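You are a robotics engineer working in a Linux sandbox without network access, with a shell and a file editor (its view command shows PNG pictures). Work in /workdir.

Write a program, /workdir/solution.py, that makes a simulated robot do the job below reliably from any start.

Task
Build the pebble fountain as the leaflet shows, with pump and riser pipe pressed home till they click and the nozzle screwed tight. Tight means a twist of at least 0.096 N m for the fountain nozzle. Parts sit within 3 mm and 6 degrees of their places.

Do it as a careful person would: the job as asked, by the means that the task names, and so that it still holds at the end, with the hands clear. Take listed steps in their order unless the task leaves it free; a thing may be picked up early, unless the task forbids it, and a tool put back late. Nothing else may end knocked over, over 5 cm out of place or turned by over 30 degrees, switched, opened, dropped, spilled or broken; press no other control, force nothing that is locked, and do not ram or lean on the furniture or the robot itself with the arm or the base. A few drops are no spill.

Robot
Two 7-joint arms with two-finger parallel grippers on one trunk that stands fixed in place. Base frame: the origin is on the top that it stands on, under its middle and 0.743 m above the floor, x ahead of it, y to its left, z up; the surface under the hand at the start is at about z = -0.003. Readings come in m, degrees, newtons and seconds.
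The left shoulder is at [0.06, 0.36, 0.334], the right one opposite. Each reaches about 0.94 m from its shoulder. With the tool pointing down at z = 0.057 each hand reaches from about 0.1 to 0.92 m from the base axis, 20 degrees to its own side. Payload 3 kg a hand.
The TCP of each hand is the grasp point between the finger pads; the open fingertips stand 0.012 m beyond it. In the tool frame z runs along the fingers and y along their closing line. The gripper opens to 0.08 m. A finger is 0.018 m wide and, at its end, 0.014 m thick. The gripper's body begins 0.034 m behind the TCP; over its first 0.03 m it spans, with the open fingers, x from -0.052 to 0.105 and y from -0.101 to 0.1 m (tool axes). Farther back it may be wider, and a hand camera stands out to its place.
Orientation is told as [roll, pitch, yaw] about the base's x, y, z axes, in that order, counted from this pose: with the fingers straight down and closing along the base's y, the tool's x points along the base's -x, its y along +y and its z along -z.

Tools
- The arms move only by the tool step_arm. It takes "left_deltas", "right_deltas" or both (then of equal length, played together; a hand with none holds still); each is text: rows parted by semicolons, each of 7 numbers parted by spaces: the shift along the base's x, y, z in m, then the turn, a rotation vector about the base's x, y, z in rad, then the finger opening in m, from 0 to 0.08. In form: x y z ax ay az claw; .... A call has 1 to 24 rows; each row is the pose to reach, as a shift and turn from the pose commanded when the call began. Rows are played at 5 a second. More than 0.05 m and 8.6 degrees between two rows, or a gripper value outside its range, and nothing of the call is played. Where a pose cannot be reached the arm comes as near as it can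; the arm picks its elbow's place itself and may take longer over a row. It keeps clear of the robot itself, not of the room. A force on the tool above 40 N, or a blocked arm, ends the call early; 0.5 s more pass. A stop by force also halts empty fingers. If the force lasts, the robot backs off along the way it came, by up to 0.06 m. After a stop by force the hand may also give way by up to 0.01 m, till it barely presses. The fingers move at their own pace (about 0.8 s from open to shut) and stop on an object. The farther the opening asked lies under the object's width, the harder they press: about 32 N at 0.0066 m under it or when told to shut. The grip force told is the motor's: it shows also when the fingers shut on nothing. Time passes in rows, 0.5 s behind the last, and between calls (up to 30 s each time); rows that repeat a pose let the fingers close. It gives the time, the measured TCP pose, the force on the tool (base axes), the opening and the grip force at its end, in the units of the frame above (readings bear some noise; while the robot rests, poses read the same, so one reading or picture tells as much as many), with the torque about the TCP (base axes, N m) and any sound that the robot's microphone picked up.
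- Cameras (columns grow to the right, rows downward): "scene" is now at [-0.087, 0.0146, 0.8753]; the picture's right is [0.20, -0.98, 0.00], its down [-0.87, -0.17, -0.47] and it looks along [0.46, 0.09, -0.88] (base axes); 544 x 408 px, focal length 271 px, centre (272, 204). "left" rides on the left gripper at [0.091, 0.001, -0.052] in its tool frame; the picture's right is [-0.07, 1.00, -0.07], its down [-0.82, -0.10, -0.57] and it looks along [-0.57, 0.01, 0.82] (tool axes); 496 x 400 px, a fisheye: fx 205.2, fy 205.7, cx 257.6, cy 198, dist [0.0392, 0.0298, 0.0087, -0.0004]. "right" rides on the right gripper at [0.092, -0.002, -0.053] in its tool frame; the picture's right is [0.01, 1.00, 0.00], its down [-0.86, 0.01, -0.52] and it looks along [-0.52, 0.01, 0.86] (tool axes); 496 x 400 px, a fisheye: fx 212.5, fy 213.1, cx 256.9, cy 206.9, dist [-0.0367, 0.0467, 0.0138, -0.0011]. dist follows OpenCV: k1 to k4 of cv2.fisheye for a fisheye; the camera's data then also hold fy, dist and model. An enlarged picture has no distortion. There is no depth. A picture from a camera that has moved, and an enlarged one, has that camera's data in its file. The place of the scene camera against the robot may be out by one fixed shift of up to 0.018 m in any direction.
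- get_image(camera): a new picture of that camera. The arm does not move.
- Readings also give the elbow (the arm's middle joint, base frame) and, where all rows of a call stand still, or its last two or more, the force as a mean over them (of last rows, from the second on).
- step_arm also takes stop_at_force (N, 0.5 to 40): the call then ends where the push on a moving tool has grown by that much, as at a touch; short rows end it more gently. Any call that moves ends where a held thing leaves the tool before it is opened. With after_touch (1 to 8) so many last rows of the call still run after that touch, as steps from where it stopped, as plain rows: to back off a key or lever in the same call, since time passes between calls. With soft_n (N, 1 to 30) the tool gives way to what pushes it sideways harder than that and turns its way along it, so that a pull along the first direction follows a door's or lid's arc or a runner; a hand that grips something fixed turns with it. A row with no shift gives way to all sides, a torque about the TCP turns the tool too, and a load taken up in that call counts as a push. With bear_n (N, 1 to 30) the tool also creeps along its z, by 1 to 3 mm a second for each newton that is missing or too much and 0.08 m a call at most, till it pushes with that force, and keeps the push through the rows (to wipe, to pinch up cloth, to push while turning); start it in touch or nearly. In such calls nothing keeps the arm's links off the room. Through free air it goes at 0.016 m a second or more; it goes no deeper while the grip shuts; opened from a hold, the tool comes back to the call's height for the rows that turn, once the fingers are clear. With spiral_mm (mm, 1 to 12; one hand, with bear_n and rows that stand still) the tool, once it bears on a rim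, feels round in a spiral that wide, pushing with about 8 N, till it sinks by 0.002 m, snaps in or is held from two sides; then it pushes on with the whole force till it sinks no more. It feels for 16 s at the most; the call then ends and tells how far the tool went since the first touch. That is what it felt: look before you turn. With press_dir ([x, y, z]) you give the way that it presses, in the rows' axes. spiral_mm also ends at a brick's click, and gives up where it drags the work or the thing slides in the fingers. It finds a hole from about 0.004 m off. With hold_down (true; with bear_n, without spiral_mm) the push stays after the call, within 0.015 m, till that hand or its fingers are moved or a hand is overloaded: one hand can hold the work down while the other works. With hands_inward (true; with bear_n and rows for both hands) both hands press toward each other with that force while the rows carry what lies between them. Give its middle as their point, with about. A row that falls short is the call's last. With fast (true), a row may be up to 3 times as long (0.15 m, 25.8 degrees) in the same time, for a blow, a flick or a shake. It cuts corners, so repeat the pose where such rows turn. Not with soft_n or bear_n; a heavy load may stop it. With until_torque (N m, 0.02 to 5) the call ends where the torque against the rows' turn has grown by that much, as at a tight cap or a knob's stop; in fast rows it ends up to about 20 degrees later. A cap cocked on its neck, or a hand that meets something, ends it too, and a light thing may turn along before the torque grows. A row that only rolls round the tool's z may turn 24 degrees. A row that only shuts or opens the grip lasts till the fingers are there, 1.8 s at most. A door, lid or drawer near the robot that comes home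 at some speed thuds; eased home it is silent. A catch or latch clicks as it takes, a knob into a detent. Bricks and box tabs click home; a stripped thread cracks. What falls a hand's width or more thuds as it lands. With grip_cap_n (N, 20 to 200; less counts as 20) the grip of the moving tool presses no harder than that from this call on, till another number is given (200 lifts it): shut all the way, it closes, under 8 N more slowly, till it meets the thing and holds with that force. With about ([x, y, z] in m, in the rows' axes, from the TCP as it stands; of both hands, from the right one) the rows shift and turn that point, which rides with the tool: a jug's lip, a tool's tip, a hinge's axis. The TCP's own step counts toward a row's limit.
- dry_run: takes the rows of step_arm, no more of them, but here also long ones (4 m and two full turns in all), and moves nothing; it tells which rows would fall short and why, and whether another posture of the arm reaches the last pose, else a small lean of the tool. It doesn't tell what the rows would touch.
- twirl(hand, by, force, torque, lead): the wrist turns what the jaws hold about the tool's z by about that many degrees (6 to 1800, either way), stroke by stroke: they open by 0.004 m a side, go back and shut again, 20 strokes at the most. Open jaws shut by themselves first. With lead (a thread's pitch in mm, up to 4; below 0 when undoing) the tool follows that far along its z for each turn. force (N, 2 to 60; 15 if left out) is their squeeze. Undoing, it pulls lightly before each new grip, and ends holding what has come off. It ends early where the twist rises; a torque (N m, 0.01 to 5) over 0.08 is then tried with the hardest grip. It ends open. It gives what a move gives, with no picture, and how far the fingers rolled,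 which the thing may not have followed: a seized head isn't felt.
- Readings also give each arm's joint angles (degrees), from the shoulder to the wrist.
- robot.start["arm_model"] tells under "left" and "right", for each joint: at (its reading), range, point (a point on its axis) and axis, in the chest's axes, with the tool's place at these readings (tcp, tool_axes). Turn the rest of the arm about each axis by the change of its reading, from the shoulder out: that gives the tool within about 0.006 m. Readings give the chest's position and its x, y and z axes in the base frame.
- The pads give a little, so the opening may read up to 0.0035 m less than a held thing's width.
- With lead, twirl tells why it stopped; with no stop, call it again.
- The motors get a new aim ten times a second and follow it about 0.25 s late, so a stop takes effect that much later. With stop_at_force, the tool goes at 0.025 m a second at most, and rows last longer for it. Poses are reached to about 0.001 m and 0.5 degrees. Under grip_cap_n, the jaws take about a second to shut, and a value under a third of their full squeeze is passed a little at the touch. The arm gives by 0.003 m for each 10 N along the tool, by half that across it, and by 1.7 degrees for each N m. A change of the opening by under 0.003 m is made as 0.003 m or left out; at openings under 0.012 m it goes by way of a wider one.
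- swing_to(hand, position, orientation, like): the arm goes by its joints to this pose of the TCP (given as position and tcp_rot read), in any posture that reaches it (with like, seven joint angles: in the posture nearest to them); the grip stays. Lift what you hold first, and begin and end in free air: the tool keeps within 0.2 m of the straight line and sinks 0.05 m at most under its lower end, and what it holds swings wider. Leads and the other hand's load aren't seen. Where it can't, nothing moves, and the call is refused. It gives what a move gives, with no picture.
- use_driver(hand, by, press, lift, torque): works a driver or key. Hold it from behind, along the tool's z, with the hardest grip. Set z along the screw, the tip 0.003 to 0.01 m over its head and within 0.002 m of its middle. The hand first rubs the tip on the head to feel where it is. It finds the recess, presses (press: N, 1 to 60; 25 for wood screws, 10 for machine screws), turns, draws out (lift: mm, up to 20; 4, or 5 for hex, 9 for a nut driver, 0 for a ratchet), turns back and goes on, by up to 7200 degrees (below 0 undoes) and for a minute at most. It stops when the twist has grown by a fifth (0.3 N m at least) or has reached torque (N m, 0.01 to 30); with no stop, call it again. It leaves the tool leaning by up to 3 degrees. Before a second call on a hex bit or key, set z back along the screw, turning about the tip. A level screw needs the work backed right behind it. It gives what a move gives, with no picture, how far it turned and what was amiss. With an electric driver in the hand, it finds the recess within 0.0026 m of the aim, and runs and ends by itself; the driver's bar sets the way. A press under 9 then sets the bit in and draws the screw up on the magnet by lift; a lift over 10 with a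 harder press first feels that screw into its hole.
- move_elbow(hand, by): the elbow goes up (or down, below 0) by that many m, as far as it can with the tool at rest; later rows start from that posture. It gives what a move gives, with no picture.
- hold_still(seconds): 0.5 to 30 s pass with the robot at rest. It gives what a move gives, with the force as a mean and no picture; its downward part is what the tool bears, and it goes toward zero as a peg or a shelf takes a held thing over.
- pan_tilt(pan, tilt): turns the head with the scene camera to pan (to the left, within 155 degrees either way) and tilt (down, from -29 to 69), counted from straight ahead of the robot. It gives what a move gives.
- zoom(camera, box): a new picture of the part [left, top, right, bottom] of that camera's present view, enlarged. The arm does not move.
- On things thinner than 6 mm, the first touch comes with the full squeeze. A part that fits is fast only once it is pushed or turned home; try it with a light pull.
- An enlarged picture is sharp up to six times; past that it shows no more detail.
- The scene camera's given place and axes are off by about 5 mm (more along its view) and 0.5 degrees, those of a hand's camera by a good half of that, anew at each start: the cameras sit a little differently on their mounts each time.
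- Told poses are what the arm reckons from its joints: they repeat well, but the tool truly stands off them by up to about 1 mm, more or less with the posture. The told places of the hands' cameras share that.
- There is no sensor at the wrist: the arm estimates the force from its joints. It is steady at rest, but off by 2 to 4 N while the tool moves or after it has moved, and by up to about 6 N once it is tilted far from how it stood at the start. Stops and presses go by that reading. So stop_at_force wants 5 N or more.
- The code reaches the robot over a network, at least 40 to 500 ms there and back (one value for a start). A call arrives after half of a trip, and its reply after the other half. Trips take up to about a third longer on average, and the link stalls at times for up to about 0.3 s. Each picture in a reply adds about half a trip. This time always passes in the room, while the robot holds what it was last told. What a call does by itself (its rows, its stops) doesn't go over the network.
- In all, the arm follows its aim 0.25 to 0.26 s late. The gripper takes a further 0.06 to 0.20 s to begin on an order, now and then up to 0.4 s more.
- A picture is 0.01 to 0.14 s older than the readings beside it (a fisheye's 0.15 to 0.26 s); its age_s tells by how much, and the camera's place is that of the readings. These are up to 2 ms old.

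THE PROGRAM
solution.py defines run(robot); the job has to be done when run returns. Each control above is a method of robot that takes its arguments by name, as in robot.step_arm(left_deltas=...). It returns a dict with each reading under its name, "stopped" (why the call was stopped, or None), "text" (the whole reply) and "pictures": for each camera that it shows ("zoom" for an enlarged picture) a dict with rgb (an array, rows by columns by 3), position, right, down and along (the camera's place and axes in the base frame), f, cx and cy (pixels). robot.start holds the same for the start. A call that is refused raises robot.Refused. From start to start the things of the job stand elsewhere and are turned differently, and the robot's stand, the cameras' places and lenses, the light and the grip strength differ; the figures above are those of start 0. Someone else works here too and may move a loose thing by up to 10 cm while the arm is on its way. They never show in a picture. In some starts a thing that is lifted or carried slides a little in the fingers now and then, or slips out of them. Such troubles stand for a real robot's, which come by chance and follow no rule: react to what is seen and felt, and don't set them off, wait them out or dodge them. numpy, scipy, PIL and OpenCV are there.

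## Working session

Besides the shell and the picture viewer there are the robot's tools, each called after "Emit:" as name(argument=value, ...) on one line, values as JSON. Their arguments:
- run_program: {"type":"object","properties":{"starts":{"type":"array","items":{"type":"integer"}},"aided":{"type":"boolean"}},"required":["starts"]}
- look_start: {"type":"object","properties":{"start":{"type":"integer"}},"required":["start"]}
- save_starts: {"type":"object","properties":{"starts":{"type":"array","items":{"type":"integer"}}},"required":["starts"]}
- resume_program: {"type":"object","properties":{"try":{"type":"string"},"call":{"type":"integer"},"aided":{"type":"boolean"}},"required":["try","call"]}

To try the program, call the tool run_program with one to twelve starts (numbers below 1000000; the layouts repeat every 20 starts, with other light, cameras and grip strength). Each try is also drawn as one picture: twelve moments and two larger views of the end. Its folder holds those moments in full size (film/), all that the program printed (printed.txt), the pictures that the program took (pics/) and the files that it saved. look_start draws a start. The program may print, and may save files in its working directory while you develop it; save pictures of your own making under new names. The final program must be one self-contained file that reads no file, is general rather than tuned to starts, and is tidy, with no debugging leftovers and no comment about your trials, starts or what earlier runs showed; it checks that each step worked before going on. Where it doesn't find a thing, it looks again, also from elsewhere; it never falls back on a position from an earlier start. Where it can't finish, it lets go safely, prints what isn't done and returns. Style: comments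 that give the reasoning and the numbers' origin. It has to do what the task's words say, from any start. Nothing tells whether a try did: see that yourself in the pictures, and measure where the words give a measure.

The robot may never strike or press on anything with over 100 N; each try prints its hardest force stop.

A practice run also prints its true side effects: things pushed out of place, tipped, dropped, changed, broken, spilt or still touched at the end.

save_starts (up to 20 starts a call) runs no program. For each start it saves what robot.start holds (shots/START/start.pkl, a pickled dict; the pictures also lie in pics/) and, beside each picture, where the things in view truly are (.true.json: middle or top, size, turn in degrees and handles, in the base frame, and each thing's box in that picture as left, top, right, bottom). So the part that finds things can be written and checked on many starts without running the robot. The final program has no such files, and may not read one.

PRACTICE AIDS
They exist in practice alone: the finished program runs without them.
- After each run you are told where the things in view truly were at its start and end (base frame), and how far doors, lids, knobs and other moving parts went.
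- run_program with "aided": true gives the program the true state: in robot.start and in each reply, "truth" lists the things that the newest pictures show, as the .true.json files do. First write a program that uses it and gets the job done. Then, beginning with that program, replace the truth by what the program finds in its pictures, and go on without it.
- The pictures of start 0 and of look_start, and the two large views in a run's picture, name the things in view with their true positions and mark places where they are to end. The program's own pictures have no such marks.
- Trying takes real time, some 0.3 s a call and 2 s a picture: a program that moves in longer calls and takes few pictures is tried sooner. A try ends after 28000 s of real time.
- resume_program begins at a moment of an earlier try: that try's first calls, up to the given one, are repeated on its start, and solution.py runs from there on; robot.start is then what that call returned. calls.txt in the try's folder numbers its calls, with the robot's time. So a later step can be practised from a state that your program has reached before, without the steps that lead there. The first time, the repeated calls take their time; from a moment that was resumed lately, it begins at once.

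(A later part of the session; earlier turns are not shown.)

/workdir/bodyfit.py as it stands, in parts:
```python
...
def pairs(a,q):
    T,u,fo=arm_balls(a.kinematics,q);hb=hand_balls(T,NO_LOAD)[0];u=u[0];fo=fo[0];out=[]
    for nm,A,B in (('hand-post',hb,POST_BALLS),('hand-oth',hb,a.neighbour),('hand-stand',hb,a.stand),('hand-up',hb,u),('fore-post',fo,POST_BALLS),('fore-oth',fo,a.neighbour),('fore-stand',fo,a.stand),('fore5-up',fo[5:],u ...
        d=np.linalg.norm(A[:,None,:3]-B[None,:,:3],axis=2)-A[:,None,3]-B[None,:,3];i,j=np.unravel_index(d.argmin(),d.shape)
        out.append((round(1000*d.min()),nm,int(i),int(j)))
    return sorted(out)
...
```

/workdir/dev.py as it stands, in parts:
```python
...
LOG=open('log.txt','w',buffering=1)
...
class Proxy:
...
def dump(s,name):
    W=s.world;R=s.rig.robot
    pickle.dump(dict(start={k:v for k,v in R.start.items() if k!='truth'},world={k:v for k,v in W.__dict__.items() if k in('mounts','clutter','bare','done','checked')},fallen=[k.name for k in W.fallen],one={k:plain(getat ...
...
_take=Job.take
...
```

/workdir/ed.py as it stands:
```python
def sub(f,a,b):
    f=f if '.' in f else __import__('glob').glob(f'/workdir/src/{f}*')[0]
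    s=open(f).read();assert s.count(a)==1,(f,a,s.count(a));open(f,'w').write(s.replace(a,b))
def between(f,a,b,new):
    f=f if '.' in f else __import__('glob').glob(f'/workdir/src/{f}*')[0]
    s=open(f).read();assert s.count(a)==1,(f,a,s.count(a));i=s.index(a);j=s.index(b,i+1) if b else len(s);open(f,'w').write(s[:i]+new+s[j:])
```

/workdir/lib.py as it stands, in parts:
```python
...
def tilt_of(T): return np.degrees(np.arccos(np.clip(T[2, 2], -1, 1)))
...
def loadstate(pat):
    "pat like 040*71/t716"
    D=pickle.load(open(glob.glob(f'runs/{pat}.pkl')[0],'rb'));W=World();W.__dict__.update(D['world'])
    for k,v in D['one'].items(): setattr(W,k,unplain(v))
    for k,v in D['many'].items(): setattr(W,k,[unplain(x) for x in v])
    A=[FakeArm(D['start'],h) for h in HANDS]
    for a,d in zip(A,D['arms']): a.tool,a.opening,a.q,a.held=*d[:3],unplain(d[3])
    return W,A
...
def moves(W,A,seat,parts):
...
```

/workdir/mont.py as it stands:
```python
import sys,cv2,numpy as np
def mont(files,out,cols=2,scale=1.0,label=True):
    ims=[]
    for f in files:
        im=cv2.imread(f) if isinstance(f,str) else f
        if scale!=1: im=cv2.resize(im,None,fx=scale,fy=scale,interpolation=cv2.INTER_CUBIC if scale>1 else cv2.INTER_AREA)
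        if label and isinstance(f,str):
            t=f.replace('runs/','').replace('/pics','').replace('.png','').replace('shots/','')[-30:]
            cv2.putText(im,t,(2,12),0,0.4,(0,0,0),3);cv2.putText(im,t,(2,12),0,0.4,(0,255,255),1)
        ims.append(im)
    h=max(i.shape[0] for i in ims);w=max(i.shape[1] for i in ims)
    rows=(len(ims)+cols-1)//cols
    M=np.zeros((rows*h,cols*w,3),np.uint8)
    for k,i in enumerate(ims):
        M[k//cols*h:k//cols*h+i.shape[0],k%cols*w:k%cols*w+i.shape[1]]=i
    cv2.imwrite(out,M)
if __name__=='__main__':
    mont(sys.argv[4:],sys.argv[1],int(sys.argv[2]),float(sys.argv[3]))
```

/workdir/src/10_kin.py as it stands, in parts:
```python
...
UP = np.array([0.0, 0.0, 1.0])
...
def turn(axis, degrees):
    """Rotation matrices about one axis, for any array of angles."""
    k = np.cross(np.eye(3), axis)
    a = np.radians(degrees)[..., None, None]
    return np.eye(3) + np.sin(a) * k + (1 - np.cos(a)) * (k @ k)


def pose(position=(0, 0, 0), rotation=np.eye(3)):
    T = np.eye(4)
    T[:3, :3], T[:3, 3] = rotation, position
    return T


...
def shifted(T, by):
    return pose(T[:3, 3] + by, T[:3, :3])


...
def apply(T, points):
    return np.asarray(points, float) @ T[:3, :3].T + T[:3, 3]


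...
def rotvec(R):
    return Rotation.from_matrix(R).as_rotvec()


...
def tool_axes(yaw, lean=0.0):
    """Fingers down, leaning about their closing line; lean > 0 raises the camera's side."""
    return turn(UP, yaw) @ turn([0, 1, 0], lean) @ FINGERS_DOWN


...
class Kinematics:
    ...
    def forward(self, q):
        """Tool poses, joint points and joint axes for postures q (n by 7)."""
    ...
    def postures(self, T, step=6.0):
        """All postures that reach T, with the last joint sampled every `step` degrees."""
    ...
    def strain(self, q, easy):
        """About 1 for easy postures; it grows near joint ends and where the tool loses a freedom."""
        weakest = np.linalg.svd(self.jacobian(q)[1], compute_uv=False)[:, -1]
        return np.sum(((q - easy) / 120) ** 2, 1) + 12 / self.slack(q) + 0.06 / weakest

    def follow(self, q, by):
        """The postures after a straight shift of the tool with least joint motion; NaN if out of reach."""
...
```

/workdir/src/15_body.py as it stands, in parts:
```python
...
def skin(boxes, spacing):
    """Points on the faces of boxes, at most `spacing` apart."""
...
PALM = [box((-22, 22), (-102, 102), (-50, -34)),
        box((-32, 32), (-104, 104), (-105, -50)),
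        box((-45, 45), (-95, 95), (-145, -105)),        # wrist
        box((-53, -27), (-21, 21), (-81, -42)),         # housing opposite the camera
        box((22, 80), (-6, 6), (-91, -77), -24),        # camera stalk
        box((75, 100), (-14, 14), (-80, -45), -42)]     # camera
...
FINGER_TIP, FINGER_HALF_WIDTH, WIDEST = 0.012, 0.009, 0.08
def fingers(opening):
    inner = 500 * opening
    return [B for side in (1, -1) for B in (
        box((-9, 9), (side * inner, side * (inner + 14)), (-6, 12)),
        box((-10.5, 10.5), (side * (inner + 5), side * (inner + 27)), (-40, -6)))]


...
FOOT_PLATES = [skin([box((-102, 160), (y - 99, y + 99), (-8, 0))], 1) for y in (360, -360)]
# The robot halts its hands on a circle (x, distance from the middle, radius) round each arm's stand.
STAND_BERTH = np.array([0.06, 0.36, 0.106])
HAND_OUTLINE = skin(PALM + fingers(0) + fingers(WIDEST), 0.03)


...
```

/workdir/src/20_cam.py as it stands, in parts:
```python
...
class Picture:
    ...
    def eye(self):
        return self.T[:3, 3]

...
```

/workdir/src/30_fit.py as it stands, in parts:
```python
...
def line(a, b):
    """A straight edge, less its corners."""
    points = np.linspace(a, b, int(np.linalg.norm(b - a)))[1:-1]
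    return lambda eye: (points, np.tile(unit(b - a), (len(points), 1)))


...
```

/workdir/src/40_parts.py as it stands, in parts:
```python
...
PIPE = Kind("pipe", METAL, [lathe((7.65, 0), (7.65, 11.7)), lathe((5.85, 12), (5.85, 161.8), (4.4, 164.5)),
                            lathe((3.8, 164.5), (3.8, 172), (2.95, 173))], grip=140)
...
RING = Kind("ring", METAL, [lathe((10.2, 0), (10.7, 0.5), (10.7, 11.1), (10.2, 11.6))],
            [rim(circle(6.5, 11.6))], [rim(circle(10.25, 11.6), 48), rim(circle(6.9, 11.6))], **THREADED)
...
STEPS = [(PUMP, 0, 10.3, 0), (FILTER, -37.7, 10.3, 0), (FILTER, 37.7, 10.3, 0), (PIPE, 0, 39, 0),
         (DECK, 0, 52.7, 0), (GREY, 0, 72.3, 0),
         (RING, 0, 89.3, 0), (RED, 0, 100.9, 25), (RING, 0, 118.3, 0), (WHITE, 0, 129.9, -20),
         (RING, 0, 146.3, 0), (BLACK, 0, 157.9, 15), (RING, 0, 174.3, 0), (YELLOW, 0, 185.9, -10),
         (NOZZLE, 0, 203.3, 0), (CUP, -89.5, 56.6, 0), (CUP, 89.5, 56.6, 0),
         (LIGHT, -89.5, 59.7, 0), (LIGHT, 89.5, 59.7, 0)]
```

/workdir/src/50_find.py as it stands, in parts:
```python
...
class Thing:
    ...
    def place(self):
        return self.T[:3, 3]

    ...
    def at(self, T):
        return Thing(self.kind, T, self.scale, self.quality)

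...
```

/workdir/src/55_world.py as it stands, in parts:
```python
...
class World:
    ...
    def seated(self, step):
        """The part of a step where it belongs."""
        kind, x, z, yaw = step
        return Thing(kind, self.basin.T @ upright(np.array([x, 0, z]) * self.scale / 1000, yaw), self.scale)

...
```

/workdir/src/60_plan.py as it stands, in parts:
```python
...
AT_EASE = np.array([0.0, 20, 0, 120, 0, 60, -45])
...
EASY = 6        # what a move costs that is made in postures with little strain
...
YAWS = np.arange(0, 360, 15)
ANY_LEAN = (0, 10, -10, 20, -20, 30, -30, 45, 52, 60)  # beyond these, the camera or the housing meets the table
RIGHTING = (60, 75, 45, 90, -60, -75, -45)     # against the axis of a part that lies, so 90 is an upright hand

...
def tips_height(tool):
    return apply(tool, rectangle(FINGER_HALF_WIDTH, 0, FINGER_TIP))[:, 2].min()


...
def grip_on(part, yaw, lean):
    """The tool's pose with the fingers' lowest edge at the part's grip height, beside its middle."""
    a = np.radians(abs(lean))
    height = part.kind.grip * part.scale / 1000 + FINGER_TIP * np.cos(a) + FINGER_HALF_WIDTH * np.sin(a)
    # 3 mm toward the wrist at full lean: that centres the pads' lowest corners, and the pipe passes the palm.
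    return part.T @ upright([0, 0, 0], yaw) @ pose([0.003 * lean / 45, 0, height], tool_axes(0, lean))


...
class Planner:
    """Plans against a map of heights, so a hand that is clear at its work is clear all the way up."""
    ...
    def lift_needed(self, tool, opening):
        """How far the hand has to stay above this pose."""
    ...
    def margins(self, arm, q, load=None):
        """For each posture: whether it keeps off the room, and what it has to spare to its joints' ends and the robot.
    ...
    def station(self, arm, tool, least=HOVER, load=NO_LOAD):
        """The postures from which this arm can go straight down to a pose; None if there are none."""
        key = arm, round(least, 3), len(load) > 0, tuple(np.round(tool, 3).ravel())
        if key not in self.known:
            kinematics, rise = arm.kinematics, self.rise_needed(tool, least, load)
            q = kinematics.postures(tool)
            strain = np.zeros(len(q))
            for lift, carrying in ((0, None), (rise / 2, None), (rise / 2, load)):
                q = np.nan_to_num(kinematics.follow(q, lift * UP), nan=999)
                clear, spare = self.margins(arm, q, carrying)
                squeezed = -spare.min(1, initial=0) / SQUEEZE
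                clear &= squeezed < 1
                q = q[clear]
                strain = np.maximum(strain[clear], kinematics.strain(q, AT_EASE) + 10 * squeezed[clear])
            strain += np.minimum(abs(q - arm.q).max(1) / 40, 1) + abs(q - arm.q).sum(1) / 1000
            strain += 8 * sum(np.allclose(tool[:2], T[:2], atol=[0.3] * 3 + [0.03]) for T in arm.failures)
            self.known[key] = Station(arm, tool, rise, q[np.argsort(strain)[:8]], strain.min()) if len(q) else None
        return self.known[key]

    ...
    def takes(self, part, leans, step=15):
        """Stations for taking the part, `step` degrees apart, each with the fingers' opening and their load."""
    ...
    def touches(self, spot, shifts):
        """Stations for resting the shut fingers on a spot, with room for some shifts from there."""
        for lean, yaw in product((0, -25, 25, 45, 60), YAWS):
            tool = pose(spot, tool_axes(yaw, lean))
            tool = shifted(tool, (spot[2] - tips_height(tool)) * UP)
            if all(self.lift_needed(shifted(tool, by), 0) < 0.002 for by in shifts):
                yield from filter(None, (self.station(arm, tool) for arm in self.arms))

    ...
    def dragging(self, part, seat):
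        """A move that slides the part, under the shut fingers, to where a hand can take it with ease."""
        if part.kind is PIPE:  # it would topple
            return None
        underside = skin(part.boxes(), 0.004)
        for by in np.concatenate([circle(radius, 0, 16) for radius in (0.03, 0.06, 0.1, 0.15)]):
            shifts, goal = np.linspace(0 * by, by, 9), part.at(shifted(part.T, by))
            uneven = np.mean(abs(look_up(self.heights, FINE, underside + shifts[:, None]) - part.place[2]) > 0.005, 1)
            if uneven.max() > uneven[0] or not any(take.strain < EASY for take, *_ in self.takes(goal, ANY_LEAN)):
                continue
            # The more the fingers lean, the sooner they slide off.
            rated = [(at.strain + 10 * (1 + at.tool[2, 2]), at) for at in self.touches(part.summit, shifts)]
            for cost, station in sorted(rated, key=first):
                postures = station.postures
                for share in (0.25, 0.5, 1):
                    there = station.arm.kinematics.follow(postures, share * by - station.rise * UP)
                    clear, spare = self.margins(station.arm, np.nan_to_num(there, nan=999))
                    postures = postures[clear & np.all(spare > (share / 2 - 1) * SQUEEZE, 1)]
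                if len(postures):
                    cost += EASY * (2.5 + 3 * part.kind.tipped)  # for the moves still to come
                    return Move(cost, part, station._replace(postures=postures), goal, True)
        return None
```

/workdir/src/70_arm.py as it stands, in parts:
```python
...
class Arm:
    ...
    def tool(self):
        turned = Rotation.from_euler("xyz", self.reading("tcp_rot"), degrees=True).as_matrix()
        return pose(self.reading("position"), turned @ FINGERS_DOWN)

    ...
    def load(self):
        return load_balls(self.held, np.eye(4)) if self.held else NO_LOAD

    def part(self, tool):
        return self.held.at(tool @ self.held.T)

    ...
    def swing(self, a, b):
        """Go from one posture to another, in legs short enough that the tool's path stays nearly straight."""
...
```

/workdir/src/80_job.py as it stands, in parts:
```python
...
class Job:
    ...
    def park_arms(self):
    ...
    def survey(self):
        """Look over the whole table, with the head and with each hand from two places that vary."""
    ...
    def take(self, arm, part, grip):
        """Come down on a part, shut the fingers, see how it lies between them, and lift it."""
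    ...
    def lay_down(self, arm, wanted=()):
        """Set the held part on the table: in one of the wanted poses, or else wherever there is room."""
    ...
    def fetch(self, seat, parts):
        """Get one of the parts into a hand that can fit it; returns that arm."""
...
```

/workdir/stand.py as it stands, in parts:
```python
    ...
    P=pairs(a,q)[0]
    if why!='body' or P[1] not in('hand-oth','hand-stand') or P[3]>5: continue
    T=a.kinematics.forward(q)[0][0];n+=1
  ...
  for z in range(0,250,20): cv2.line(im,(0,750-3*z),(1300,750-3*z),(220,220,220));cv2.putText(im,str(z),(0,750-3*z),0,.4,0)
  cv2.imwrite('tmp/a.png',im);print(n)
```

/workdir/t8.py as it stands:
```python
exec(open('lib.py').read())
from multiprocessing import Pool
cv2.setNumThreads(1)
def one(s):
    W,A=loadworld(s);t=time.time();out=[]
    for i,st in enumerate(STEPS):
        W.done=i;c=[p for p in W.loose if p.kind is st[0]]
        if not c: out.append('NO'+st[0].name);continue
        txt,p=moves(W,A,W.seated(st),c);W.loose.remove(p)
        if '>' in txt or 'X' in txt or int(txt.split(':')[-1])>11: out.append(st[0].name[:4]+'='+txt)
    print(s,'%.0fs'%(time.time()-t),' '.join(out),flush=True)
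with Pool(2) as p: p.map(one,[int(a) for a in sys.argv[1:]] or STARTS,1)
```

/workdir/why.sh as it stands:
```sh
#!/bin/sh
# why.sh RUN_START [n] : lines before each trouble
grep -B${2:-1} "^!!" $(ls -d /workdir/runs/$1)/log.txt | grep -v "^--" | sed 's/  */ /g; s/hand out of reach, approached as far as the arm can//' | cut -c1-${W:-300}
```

```bash
cd /workdir; ./why.sh '046*111' 1 | cut -c1-220 | grep -v '^!!'; cat > tmp/a.py <<'E'
from lib import *
import cProfile,pstats
def berth(T,parts):
    return [round(1000*np.hypot(X[:,0]-.06,abs(X[:,1])-.36).min()) for X in (apply(T,skin(B,.004)) for B in parts)]
G=lambda w:(fingers(w),PALM[:3],PALM[3:4],PALM[5:])
for f in sorted(glob.glob('runs/046*1[01][128]/t*.pkl')):
    W,A=loadstate(f[5:-4])
    for a in A:
        b=berth(a.tool,G(a.opening))
        if min(b)<125: print(f[9:],a.hand,(1000*a.tool[:3,3]).round(),'lean %.0f'%(180-tilt_of(a.tool)),b)
W,A=loadstate('046*111/s638');p=[p for p in W.loose if p.kind is RING][0];print(p.place*1000)
pl=Planner(W,A,p)
for lean in (-30,30,45,52,55,60):
    R=[(min(berth(grip_on(p,y,lean),G(.03))),y) for y in range(0,360,15)];b,y=max(R);g=grip_on(p,y,lean)
    print(lean,y,berth(g,G(.03)),'lift %.1f'%(1000*pl.lift_needed(g,.03)),[yy for bb,yy in R if bb>=b-4])
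print([(s.arm.hand,round(180-tilt_of(s.tool)),round(s.strain)) for s in pl.touches(p.summit,[0*UP])])
pr=cProfile.Profile();pr.enable();L=list(pl.takes(p.at(shifted(p.T,[.1,-.05,0])),ANY_LEAN));pr.disable();print(len(L));pstats.Stats(pr).sort_stats('cumtime').print_stats(14)
E
./py tmp/a.py | cut -c1-150 | grep -v '^$'
```

```text
 in cal [313.09 56.62 4.6 -92.15 0.98 -0.06 0.52] 0.978 [-3.54 -0.44 -2.96] 9.9
650 1168 move<take<take r [ 76.4 240. 90. ] F [0.1, -0.7, 2.7] w 0.0296 {'right ': "row 1 (row 1: the arm would meet the robot's body; short by 0.02 m and 0.0 degrees)"}
692 1283 move<take<take l [ 77. 239.5 47.3] F [2.0, 0.6, 3.7] w 0.03 {'left ': "row 1 (row 1: the arm would meet the robot's body; short by 0.017 m and 0.0 degrees)"}
737 1393 move<take<take r [ 78.3 238.6 45.3] F [1.1, -0.1, 3.6] w 0.0302 {'right ': "row 1 (row 1: the arm would meet the robot's body; short by 0.015 m and 0.0 degrees)"}
779 1504 move<take<take r [ 77.3 239.6 88.5] F [1.3, -1.4, 2.4] w 0.0298 {'right ': "row 1 (row 1: the arm would meet the robot's body; short by 0.019 m and 0.0 degrees)"}
821 1618 move<take<take r [ 76.5 238.6 90.4] F [0.8, -2.6, 2.6] w 0.0294 {'right ': "row 1 (row 1: the arm would meet the robot's body; short by 0.02 m and 0.0 degrees)"}
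865 1733 move<take<take l [ 76.2 238.8 46.6] F [1.1, 0.3, 4.7] w 0.0302 {'left ': "row 1 (row 1: the arm would meet the robot's body; short by 0.016 m and 0.0 degrees)"}
904 1839 move<take<take l [ 77.3 238.6 47.6] F [1.7, 0.4, 2.3] w 0.03 {'left ': "row 1 (row 1: the arm would meet the robot's body; short by 0.017 m and 0.0 degrees)"}
949 1948 move<take<take r [ 81.7 238.3 99.3] F [-0.2, -0.7, 4.1] w 0.03 {'right ': "row 1 (row 1: the arm would meet the robot's body; short by 0.023 m and 0.0 degrees)"}
start102/t784.pkl left [ 179. -297.   51.] lean 45 [107, 128, 173, 100]
start102/t826.pkl left [ 177. -295.   50.] lean 45 [104, 123, 170, 100]
start102/t865.pkl left [ 178. -296.   49.] lean 45 [122, 143, 183, 104]
start102/t911.pkl left [ 177. -296.   95.] lean 20 [116, 115, 94, 212]
start102/t952.pkl left [ 178. -298.   95.] lean 20 [108, 106, 93, 206]
start111/t650.pkl right [ 76. 240.  90.] lean 30 [105, 116, 94, 205]
start111/t692.pkl left [ 77. 240.  47.] lean 52 [104, 132, 169, 99]
start111/t737.pkl right [ 78. 239.  45.] lean 52 [103, 131, 168, 100]
start111/t779.pkl right [ 77. 240.  88.] lean 30 [107, 118, 96, 207]
start111/t821.pkl right [ 76. 239.  90.] lean 30 [106, 117, 95, 207]
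start111/t865.pkl left [ 76. 239.  47.] lean 52 [106, 135, 171, 101]
start111/t904.pkl left [ 77. 239.  48.] lean 52 [105, 133, 170, 100]
start111/t949.pkl right [ 82. 238.  99.] lean 52 [105, 133, 170, 101]
start118/t362.pkl left [ 154. -218.   97.] lean 45 [119, 93, 178, 147]
start118/t405.pkl left [ 154. -220.   96.] lean 45 [118, 92, 177, 145]
[ 76.55 241.48  -8.15]
-30 105 [107, 118, 96, 207] lift 0.0 [90, 105]
30 330 [87, 73, 141, 82] lift 0.0 [225, 240, 315, 330]
45 285 [107, 130, 171, 91] lift 0.0 [240, 255, 270, 285, 300, 315]
52 285 [107, 135, 172, 102] lift 2.8 [255, 270, 285, 300]
55 285 [107, 138, 172, 107] lift 6.5 [270, 285]
60 285 [108, 141, 173, 116] lift 12.5 [270, 285]
[]
57
         6824429 function calls in 5.276 seconds
   Ordered by: cumulative time
   List reduced from 247 to 14 due to restriction <14>
   ncalls  tottime  percall  cumtime  percall filename:lineno(function)
       58    0.005    0.000    5.276    0.091 src/60_plan.py:244(takes)
      282    0.030    0.000    4.989    0.018 src/60_plan.py:168(station)
     6204    0.403    0.000    2.785    0.000 src/10_kin.py:125(forward)
      846    0.119    0.000    2.516    0.003 src/10_kin.py:182(follow)
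    48237    0.466    0.000    2.383    0.000 src/10_kin.py:40(turn)
     4512    0.034    0.000    2.238    0.000 src/10_kin.py:139(jacobian)
      846    0.068    0.000    1.158    0.001 src/60_plan.py:145(margins)
      282    0.059    0.000    0.714    0.003 src/10_kin.py:144(postures)
      846    0.061    0.000    0.511    0.001 src/15_body.py:69(arm_balls)
      846    0.012    0.000    0.489    0.001 src/10_kin.py:177(strain)
     6768    0.239    0.000    0.360    0.000 src/15_body.py:94(gap)
```

```bash
cd /workdir; cat > tmp/a.py <<'E'
from stand import *
im=np.full((900,1400,3),255,np.uint8)
def prof(T,w,col,k=None):
    X=apply(T,skin(PALM+fingers(w),.003));r=np.hypot(X[:,0]-.06,abs(X[:,1])-.36)
    if r[X[:,2]<.3].min(initial=9)>.15: return
    i=r.argmin();ang=abs(np.degrees(np.arctan2(abs(X[i,1])-.36,X[i,0]-.06)));k=int(ang>60)
    zs=np.arange(-.01,.3,.003);P=[(k*700+(r[abs(X[:,2]-z)<.002].min()-.06)*5000,870-z*3000) for z in zs if (abs(X[:,2]-z)<.002).any()]
    P=np.int32([p for p in P if p[0]<k*700+690]);cv2.polylines(im,[P],False,col,1,cv2.LINE_AA)
for f in glob.glob('runs/0[34]*/f*_take.pkl'):
    D=pickle.load(open(f,'rb'))
    for T in D.get('tools',[]): prof(T,.03,(0,170,0))
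for a,q,w,why in S:
    P=pairs(a,q)[0];T=a.kinematics.forward(q)[0][0]
    if why=='body' and P[1] in('hand-oth','hand-stand'): prof(T,w,(0,0,255))
    else: prof(T,w,(255,0,0) if why else (0,170,0))
for k in range(2):
    for r in range(60,200,10): x=k*700+(r-60)*5;cv2.line(im,(x,0),(x,900),(220,220,220));cv2.putText(im,str(r),(x,12),0,.4,0)
for z in range(0,290,20): cv2.line(im,(0,870-3*z),(1400,870-3*z),(220,220,220));cv2.putText(im,str(z),(0,870-3*z),0,.4,0)
cv2.imwrite('tmp/a.png',im)
E
./py tmp/a.py
```

```text
(no output)
```

View /workdir/tmp/a.png

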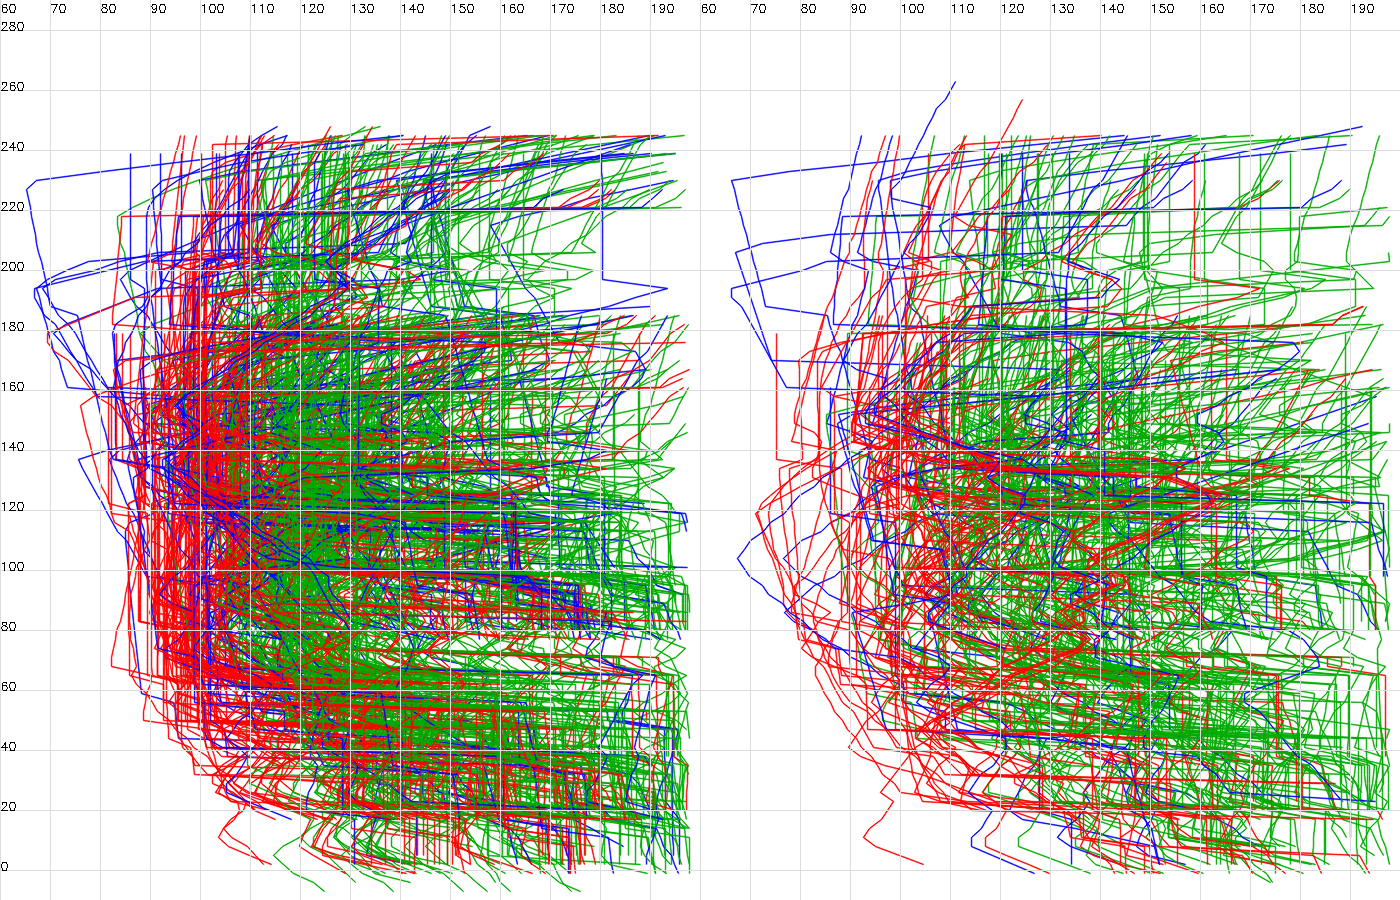

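```bash
cd /workdir; ls runs/042*/ | head -20; grep -l dry_run *.py tmp/*.py; cat build.sh
```

```text
runs/042_start71/:
body.pkl
calls.txt
film
film.png
pics
printed.txt
solution.py

runs/042_start73/:
body.pkl
calls.txt
film
film.png
pics
printed.txt
solution.py

runs/042_start75/:
body.pkl
tmp/probe.py
#!/bin/sh
# build.sh final | build.sh ["python lines appended, e.g. RESUME=('029_start60',120);UNTIL=3;TRIES=1"]
cd /workdir
if [ "$1" = final ]; then cat src/*.py | grep -v '#DEV' > solution.py
else (echo "import os;os.environ['OPENBLAS_NUM_THREADS']='1'"; cat src/*.py dev.py; echo "$1") > solution.py; fi
python3 -c "compile(open('solution.py').read(),'s','exec')"
```

```bash
cd /workdir; cat tmp/probe.py
```

```text
def run(robot):
    import re
    job=Job(Proxy(robot));job.raise_arms();out=[];shown=0
    for arm in job.arms[:1]:
        for yaw in (0,45,90,135,180,270):
            T0=pose([.4,0.05,.38],tool_axes(yaw,0));q=arm.kinematics.postures(T0);q=q[np.argmin(arm.kinematics.strain(q,AT_EASE))]
            try: arm.swing(q)
            except Trouble as e: print(yaw,e);continue
            for name,c,phis in (('own',(.06,.36),(-30,-75,-100)),('other',(.06,-.36),(30,70,100)),('post',(0,0),(0,45,90))):
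                for phi in phis:
                    for z in (.015,.12):
                        d=np.array([np.cos(np.radians(phi)),np.sin(np.radians(phi)),0]);end=np.r_[c,z]+.07*d;st=np.r_[c,z]+(.2 if abs(phi)>80 else .25)*d
                        mid=np.array([.3,st[1],.2])
                        text='; '.join(' '.join('%.4f'%v for v in [*(p-arm.aim[:3,3]),0,0,0,.04]) for p in (mid,st,end))
                        r=robot.dry_run(left_deltas=text);out.append((yaw,name,phi,z,st,end,r['text']))
                        if shown<2: print(r['text'][:500]);shown+=1
    pickle.dump(out,open('probe.pkl','wb'))
```

```bash
cd /workdir; cat > tmp/probe2.py <<'E'
def run(robot):
    import re
    job=Job(Proxy(robot));job.park_arms();out=[]
    arm=job.arms[1];c=np.array([.06,.36,0])
    T0=pose([.4,0.1,.4],tool_axes(90,20));q=arm.kinematics.postures(T0);q=q[np.argmin(arm.kinematics.strain(q,AT_EASE))]
    arm.swing(arm.q,q);S=arm.tool
    def row(T): return ' '.join('%.4f'%v for v in [*(T-S)[:3,3],*rotvec(T[:3,:3]@S[:3,:3].T),.03])
    for phi in (0,-30,-60,-82):
        d=turn(UP,phi)[:,0]
        for lean,cam,zs in ((70,1,(.005,.015,.03,.05,.09,.13,.17)),(52,1,(.011,.06)),(0,1,(.01,.06,.12)),(0,0,(.01,.06,.12)),(-30,0,(.008,.1))):
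            R=[tool_axes(phi+y,lean) for y in (0,180)];R=[r for r in R if (r[:,0]@d<0)==bool(cam)][0]
            X=skin(PALM+fingers(.03),.004)@R.T;front=-(X@d).min()
            for z in zs:
                rs=.136-.0025*np.arange(22)
                rows=[pose(c+(front+.16)*d+.25*UP,R),pose(c+(front+.14)*d+z*UP,R)]+[pose(c+(front+r)*d+z*UP,R) for r in rs]
                try: t=robot.dry_run(right_deltas='; '.join(map(row,rows)))['text']
                except robot.Refused as e: t=str(e)
                out.append((phi,lean,cam,z,t))
    print(out[0][-1][:600])
    pickle.dump(out,open('probe.pkl','wb'))
E
./build.sh "$(cat tmp/probe2.py)"; grep -n "def tool_axes" -A5 src/*.py
```

```text
src/10_kin.py:81:def tool_axes(yaw, lean=0.0):
src/10_kin.py-82-    """Fingers down, leaning about their closing line; lean > 0 raises the camera's side."""
src/10_kin.py-83-    return turn(UP, yaw) @ turn([0, 1, 0], lean) @ FINGERS_DOWN
src/10_kin.py-84-
src/10_kin.py-85-
src/10_kin.py-86-def angle_about(axis, u, v):
```

Emit:
run_program(starts=[111])

```text
start 111: the program ran to its end; ended at 30 s after 75 calls; force stops 0; side effects: none; picture: runs/047_start111/film.png
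truly, at the start (base frame, m): fountain basin middle [0.314, 0.058, 0.024], turned -92.0 degrees; filter cartridge middle [0.45, -0.109, 0.009], turned 92.0 degrees; filter cartridge middle [0.187, -0.029, 0.009], turned -93.0 degrees; fountain deck middle [0.281, 0.336, 0.002], turned -89.0 degrees; candle cup middle [0.172, -0.26, -0.001], turned 153.0 degrees; tea light middle [0.461, 0.192, 0.0], turned -29.0 degrees; candle cup middle [0.474, -0.259, -0.001], turned 142.0 degrees; tea light middle [0.442, -0.339, 0.0], turned 160.0 degrees; grey pebble middle [0.328, -0.257, 0.001], turned -84.0 degrees; spacer ring middle [0.571, 0.408, -0.002], turned -141.0 degrees; red pebble middle [0.199, -0.145, 0.001], turned -92.0 degrees; spacer ring middle [0.517, 0.153, -0.002], turned -147.0 degrees; white pebble middle [0.362, -0.161, 0.001], turned -92.0 degrees; black pebble middle [0.226, -0.428, 0.001], turned 147.0 degrees; spacer ring middle [0.638, 0.145, -0.002], turned -122.0 degrees; yellow pebble middle [0.08, -0.186, 0.0], turned -105.0 degrees
truly, at the end (base frame, m): fountain basin middle [0.314, 0.058, 0.024], turned -92.0 degrees; filter cartridge middle [0.45, -0.109, 0.009], turned 92.0 degrees; filter cartridge middle [0.187, -0.029, 0.009], turned -93.0 degrees; fountain deck middle [0.281, 0.336, 0.002], turned -89.0 degrees; candle cup middle [0.172, -0.26, -0.001], turned 153.0 degrees; tea light middle [0.461, 0.192, 0.0], turned -29.0 degrees; candle cup middle [0.474, -0.259, -0.001], turned 142.0 degrees; tea light middle [0.442, -0.339, 0.0], turned 160.0 degrees; grey pebble middle [0.328, -0.257, 0.001], turned -84.0 degrees; spacer ring middle [0.571, 0.408, -0.002], turned -141.0 degrees; red pebble middle [0.199, -0.145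, 0.001], turned -92.0 degrees; spacer ring middle [0.517, 0.153, -0.002], turned -147.0 degrees; white pebble middle [0.362, -0.161, 0.001], turned -92.0 degrees; spacer ring middle [0.076, 0.241, -0.002], turned 141.0 degrees; black pebble middle [0.226, -0.428, 0.001], turned 147.0 degrees; spacer ring middle [0.638, 0.145, -0.002], turned -122.0 degrees
right hand would fall short: row 1, 2, 3, 4, 5, 6, 7, 8, 9, 10, 11, 12, 13, 14, 15, 16, 17, 18, 19, 20, 21, 22, 23, 24 (row 1: the arm is stretched; short by 0.2 m and 58.0 degrees; no clear posture reaches the last pose from here; it does with the tool turned by [10.0, 0.0, -28.0] degrees about the base axes)
```

```bash
cd /workdir; cat > tmp/a.py <<'E'
import pickle,re,glob
for phi,lean,cam,z,t in pickle.load(open(sorted(glob.glob('runs/04*/probe.pkl'))[-1],'rb')):
    m=re.search(r'\(row (\d+): ([^;]*);',t)
    print(phi,lean,cam,z,(136-2.5*(int(m[1])-3),m[2][-12:]) if m else t[:30],end=' | ')
E
./py tmp/a.py
```

```text
0 70 1 0.005 (141.0, 'is stretched') | 0 70 1 0.015 (141.0, 'is stretched') | 0 70 1 0.03 (141.0, 'is stretched') | 0 70 1 0.05 (141.0, 'is stretched') | 0 70 1 0.09 (141.0, 'is stretched') | 0 70 1 0.13 (141.0, 'is stretched') | 0 70 1 0.17 (141.0, 'is stretched') | 0 52 1 0.011 (138.5, 'is stretched') | 0 52 1 0.06 (86.0, "robot's body") | 0 0 1 0.01 (98.5, "robot's body") | 0 0 1 0.06 (98.5, 'he other arm') | 0 0 1 0.12 (103.5, 'he other arm') | 0 0 0 0.01 (138.5, 'he other arm') | 0 0 0 0.06 (138.5, 'he other arm') | 0 0 0 0.12 (138.5, 'he other arm') | 0 -30 0 0.008 (93.5, "robot's body") | 0 -30 0 0.1 every row is in reach | -30 70 1 0.005 every row is in reach | -30 70 1 0.015 every row is in reach | -30 70 1 0.03 (93.5, "robot's body") | -30 70 1 0.05 (93.5, "robot's body") | -30 70 1 0.09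 (93.5, "robot's body") | -30 70 1 0.13 (93.5, "robot's body") | -30 70 1 0.17 every row is in reach | -30 52 1 0.011 (101.0, "robot's body") | -30 52 1 0.06 (88.5, "robot's body") | -30 0 1 0.01 (101.0, "robot's body") | -30 0 1 0.06 (101.0, "robot's body") | -30 0 1 0.12 (86.0, 'he other arm') | -30 0 0 0.01 (98.5, "robot's body") | -30 0 0 0.06 (108.5, 'he other arm') | -30 0 0 0.12 (118.5, 'he other arm') | -30 -30 0 0.008 (98.5, "robot's body") | -30 -30 0 0.1 every row is in reach | -60 70 1 0.005 every row is in reach | -60 70 1 0.015 every row is in reach | -60 70 1 0.03 (91.0, "robot's body") | -60 70 1 0.05 (91.0, "robot's body") | -60 70 1 0.09 (91.0, "robot's body") | -60 70 1 0.13 (91.0, "robot's body") | -60 70 1 0.17 (86.0, 'he other arm') | -60 52 1 0.011 (101.0, "robot's body") | -60 52 1 0.06 (86.0, "robot's body") | -60 0 1 0.01 (101.0, "robot's body") | -60 0 1 0.06 (101.0, "robot's body") | -60 0 1 0.12 (83.5, 'he other arm') | -60 0 0 0.01 (98.5, "robot's body") | -60 0 0 0.06 (128.5, 'he other arm') | -60 0 0 0.12 (138.5, 'he other arm') | -60 -30 0 0.008 (98.5, "robot's body") | -60 -30 0 0.1 every row is in reach | -82 70 1 0.005 every row is in reach | -82 70 1 0.015 every row is in reach | -82 70 1 0.03 (93.5, "robot's body") | -82 70 1 0.05 (93.5, "robot's body") | -82 70 1 0.09 (93.5, 'he shoulder)') | -82 70 1 0.13 (93.5, "robot's body") | -82 70 1 0.17 every row is in reach | -82 52 1 0.011 (98.5, "robot's body") | -82 52 1 0.06 (86.0, "robot's body") | -82 0 1 0.01 (141.0, "robot's body") | -82 0 1 0.06 (141.0, "robot's body") | -82 0 1 0.12 (141.0, "robot's body") | -82 0 0 0.01 (98.5, "robot's body") | -82 0 0 0.06 (123.5, 'he other arm') | -82 0 0 0.12 (131.0, 'he other arm') | -82 -30 0 0.008 (96.0, "robot's body") | -82 -30 0 0.1 every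 row is in reach | 
```

```bash
cd /workdir; sed -n 30,94p src/10_kin.py
```

```text
def first(row):
    return row[0]


def wrap(angle, period=360.0):
    return (angle + period / 2) % period - period / 2


def turn(axis, degrees):
    """Rotation matrices about one axis, for any array of angles."""
    k = np.cross(np.eye(3), axis)
    a = np.radians(degrees)[..., None, None]
    return np.eye(3) + np.sin(a) * k + (1 - np.cos(a)) * (k @ k)


def pose(position=(0, 0, 0), rotation=np.eye(3)):
    T = np.eye(4)
    T[:3, :3], T[:3, 3] = rotation, position
    return T


def upright(position, yaw=0.0):
    return pose(position, turn(UP, yaw))


def shifted(T, by):
    return pose(T[:3, 3] + by, T[:3, :3])


def inverse(T):
    return pose(-T[:3, :3].T @ T[:3, 3], T[:3, :3].T)


def apply(T, points):
    return np.asarray(points, float) @ T[:3, :3].T + T[:3, 3]


def yaw_of(T):
    return np.degrees(np.arctan2(T[1, 0], T[0, 0]))


def rotvec(R):
    return Rotation.from_matrix(R).as_rotvec()


def from_rotvec(v):
    return Rotation.from_rotvec(v).as_matrix()


def tool_axes(yaw, lean=0.0):
    """Fingers down, leaning about their closing line; lean > 0 raises the camera's side."""
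    return turn(UP, yaw) @ turn([0, 1, 0], lean) @ FINGERS_DOWN


def angle_about(axis, u, v):
    """The angle about axis that takes u to v."""
    cos = np.sum(u * v, -1) - (u @ axis) * (v @ axis)
    return np.degrees(np.arctan2(np.cross(u, v) @ axis, cos))


def two_angles(a, b, u, v, branch):
    """Angles with turn(a) @ turn(b) @ u = v (Paden-Kahan 2); NaN where there are none."""
    u, v, ab, normal = unit(u), unit(v), a @ b, np.cross(a, b)
```

```bash
cd /workdir; cat > tmp/e.py <<'E'
from ed import *
sub('10','''    k = np.cross(np.eye(3), axis)
''','''    x, y, z = axis
    k = np.array([[0, -z, y], [z, 0, -x], [-y, x, 0]])
''')
sub('15','''# The robot halts its hands on a circle (x, distance from the middle, radius) round each arm's stand.
STAND_BERTH = np.array([0.06, 0.36, 0.106])
HAND_OUTLINE = skin(PALM + fingers(0) + fingers(WIDEST), 0.03)
''','''# The robot halts its hands at a circle (x, |y|, radius) round each arm's stand; their fingertips get 7 mm further.
STAND_BERTH = (0.06, 0.36, 0.106)
HAND_OUTLINE = np.r_[skin(PALM, 0.03), skin(fingers(0) + fingers(WIDEST), 0.03) - 0.007 * UP]
''')
sub('60','''            for lift, carrying in ((0, None), (rise / 2, None), (rise / 2, load)):
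                q = np.nan_to_num(kinematics.follow(q, lift * UP), nan=999)
''','''            for lift, carrying in ((0, None), (rise / 2, None), (rise / 2, load)):
                if not len(q):
                    break
                q = np.nan_to_num(kinematics.follow(q, lift * UP), nan=999) if lift else q
''')
sub('60','''        for lean, yaw in product((0, -25, 25, 45, 60), YAWS):
            tool = pose(spot, tool_axes(yaw, lean))
            tool = shifted(tool, (spot[2] - tips_height(tool)) * UP)
''','''        for lean, yaw in product((0, -25, 25, 45, 52, 60), YAWS):
            tool = pose(spot, tool_axes(yaw, lean)) @ pose([np.sign(lean) * FINGER_HALF_WIDTH, 0, -FINGER_TIP])
''')
sub('60','''        if part.kind is PIPE:  # it would topple
            return None
''','''        if part.kind is PIPE or not any(self.touches(part.summit, [0 * UP])):  # the pipe would topple
            return None
''')
sub('60','''not any(take.strain < EASY for take, *_ in self.takes(goal, ANY_LEAN)):''','''not any(take.strain < EASY for take, *_ in self.takes(goal, FEW_LEANS, 30)):''')
sub('60','''RIGHTING = (''','''FEW_LEANS = (0, 20, -20, 45)
RIGHTING = (''')
E
./py tmp/e.py; cat > tmp/a.py <<'E'
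from lib import *
for pat,i in(('046*111/s638',12),('046*102/t784',16),('046*118/t362',None)):
    W,A=loadstate(pat);i=W.done;t=time.time();print(STEPS[i][0].name,moves(W,A,W.seated(STEPS[i]),[p for p in W.loose if p.kind is STEPS[i][0]])[0],time.time()-t,flush=True)
E
timeout 250 ./py tmp/a.py; timeout 320 ./py t8.py
```

```text
ring (-tea light)>(-yellow pebble)>(-nozzle)>(-cup)>(-cup)>(-tea light)>XXloop 59.13962268829346
cup Sl52:17>l45:4 6.014461517333984
red pebble Dl25:18>l45:5 1.5905404090881348
40 11s 
41 16s red =Sl0:12>l45:7 blac=Sl30:21>l45:5 yell=Dr0:17>l45:6
43 12s grey=Sr0:13>r45:7
42 26s filt=Sr10:13>l0:4 filt=Sr52:19>l0:4 cup=Sl52:19>l45:4
45 18s filt=Sr0:11>r0:5 filt=Sl20:17>r0:5 blac=l20:14
44 32s filt=Sl0:11>r0:5 filt=Dr25:20>Sl45:20>r0:5 blac=Dr52:23>l45:9 ring=Dl45:25>l45:9 yell=Dl25:20>l20:8 cup=r30:15
46 11s 
48 13s filt=Sr20:14>r0:4 red =(-nozzle)>Dr0:18>l45:5 NOnozzle
47 19s pump=Sr10:11>r0:4 grey=Sl20:15>l45:6 red =Sl0:14>l45:10 blac=Dl0:19>l45:7
49 12s filt=Sl0:10>l0:5 red =Sl0:11>r45:5 whit=Dr0:17>l45:6 blac=l45:12
52 17s filt=Sr10:11>r0:5 filt=Sr30:19>r0:6 grey=Sr10:16>r45:7 whit=Dr0:17>r20:7
54 24s pump=Dr25:18>Sr20:16>l0:5 grey=Sl30:19>l45:6 ring=Sr20:14>l45:4 nozz=Sl20:14>l45:4
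53 30s filt=r0:14 filt=Sl10:14>l0:4 red =Dl0:17>r45:8 whit=Dl0:18>r45:5 ring=Sr30:26>r45:4
55 14s pump=Sr10:17>l0:4 filt=l0:12
56 19s grey=Sl10:14>l45:7 red =Dr45:21>r45:7
57 10s 
58 22s red =Dl52:23>l45:6 ring=l45:17
59 19s filt=Sr20:13>l0:4 grey=Sl0:14>l45:10 yell=Dl25:18>r45:7
```

```bash
cd /workdir; cat > tmp/a.py <<'E'
from lib import *
W,A=loadstate('046*111/s638');p=[p for p in W.loose if p.kind is RING][0];pl=Planner(W,A,p)
print([(s.arm.hand,round(180-tilt_of(s.tool)),round(s.strain)) for s in pl.touches(p.summit,[0*UP])])
for lean,yaw in product((52,60),YAWS):
    tool = pose(p.summit, tool_axes(yaw, lean)) @ pose([np.sign(lean) * FINGER_HALF_WIDTH, 0, -FINGER_TIP])
    x,y,_=apply(tool,HAND_OUTLINE).T;b=np.hypot(x-.06,y-.36).min()
    if b<.1: continue
    print(lean,yaw,'berth %.0f lift %.1f tip %.1f'%(1000*b,1000*pl.lift_needed(tool,0),1000*(tips_height(tool)-p.top)))
    for a in A:
        q=a.kinematics.postures(tool)
        if len(q): c,s=pl.margins(a,q);i=np.argmax(s.min(1)+c);print('   ',a.hand,len(q),c.sum(),(1000*s[i]).round())
E
./py tmp/a.py
```

```text
[]
52 270 berth 103 lift 0.0 tip -0.0
    left 28 12 [ 50. 242. 336. -14. 100.  64.  51. -14.  42. -28.]
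    right 14 2 [-23.  64. -14. 336. 350. 156. 215. -14.  42. -28.]
52 285 berth 103 lift 0.0 tip -0.0
    left 31 20 [ 45. 245. 329. -12. 103.  64.  78.  16.  40. -28.]
    right 37 24 [ -7.  58. -12. 329. 374. 198. 240.   7.  40. -28.]
60 255 berth 107 lift 264.0 tip 0.0
    left 29 7 [129. 234. 323. -23.  94.  64.  39. -54.  35. -14.]
    right 18 6 [ -1.  64. -23. 323. 372. 196. 231. -54.  35. -14.]
60 270 berth 116 lift 2.4 tip 0.0
    left 32 15 [-26. 227. 322. -11. 109.  71.  83. -41.  26.  11.]
60 285 berth 116 lift 2.4 tip 0.0
    left 31 19 [106. 248. 317.  -1. 106.  72.  90.   0.  28.  12.]
    right 29 25 [ 49.  72.  -1. 317. 364. 196. 221.   0.  28.  12.]
60 300 berth 108 lift 2.4 tip 0.0
    left 32 23 [ 96. 250. 322. -12. 101.  69.  93.  37.  41. -12.]
    right 62 30 [ 75.  69. -12. 322. 364. 195. 202.  11.  41. -12.]
```

```bash
cd /workdir; sed -i 's/product((0, -25, 25, 45, 52, 60), YAWS)/product((0, -25, 25, 45, 52, 56, 59), YAWS)/' src/60_plan.py; cat > tmp/a.py <<'E'
from lib import *
for pat,i in(('046*111/s638',12),):
    W,A=loadstate(pat);i=W.done;t=time.time();print(STEPS[i][0].name,moves(W,A,W.seated(STEPS[i]),[p for p in W.loose if p.kind is STEPS[i][0]])[0],time.time()-t,flush=True)
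E
timeout 250 ./py tmp/a.py
cat > tmp/near.py <<'E'
def build(s):
    W=s.world;s.survey()
    r=lambda p:np.hypot(p.place[0]-.06,abs(p.place[1])-.36)
    for p in sorted(W.loose,key=r)[:2]:
        if r(p)>.15: break
        print('==',p.kind.name,p.place,r(p),file=LOG);print(p.kind.name,'%.3f'%r(p))
        try: s.lay_down(s.fetch(W.seated(next(x for x in STEPS if x[0] is p.kind)),[p]))
        except Trouble as e: print(e);print('!!',e,file=LOG);dump(s,'t')
Job.build=build
E
./build.sh "$(cat tmp/near.py)"
```

```text
ring Dr59:31>r45:5 9.131425619125366
```

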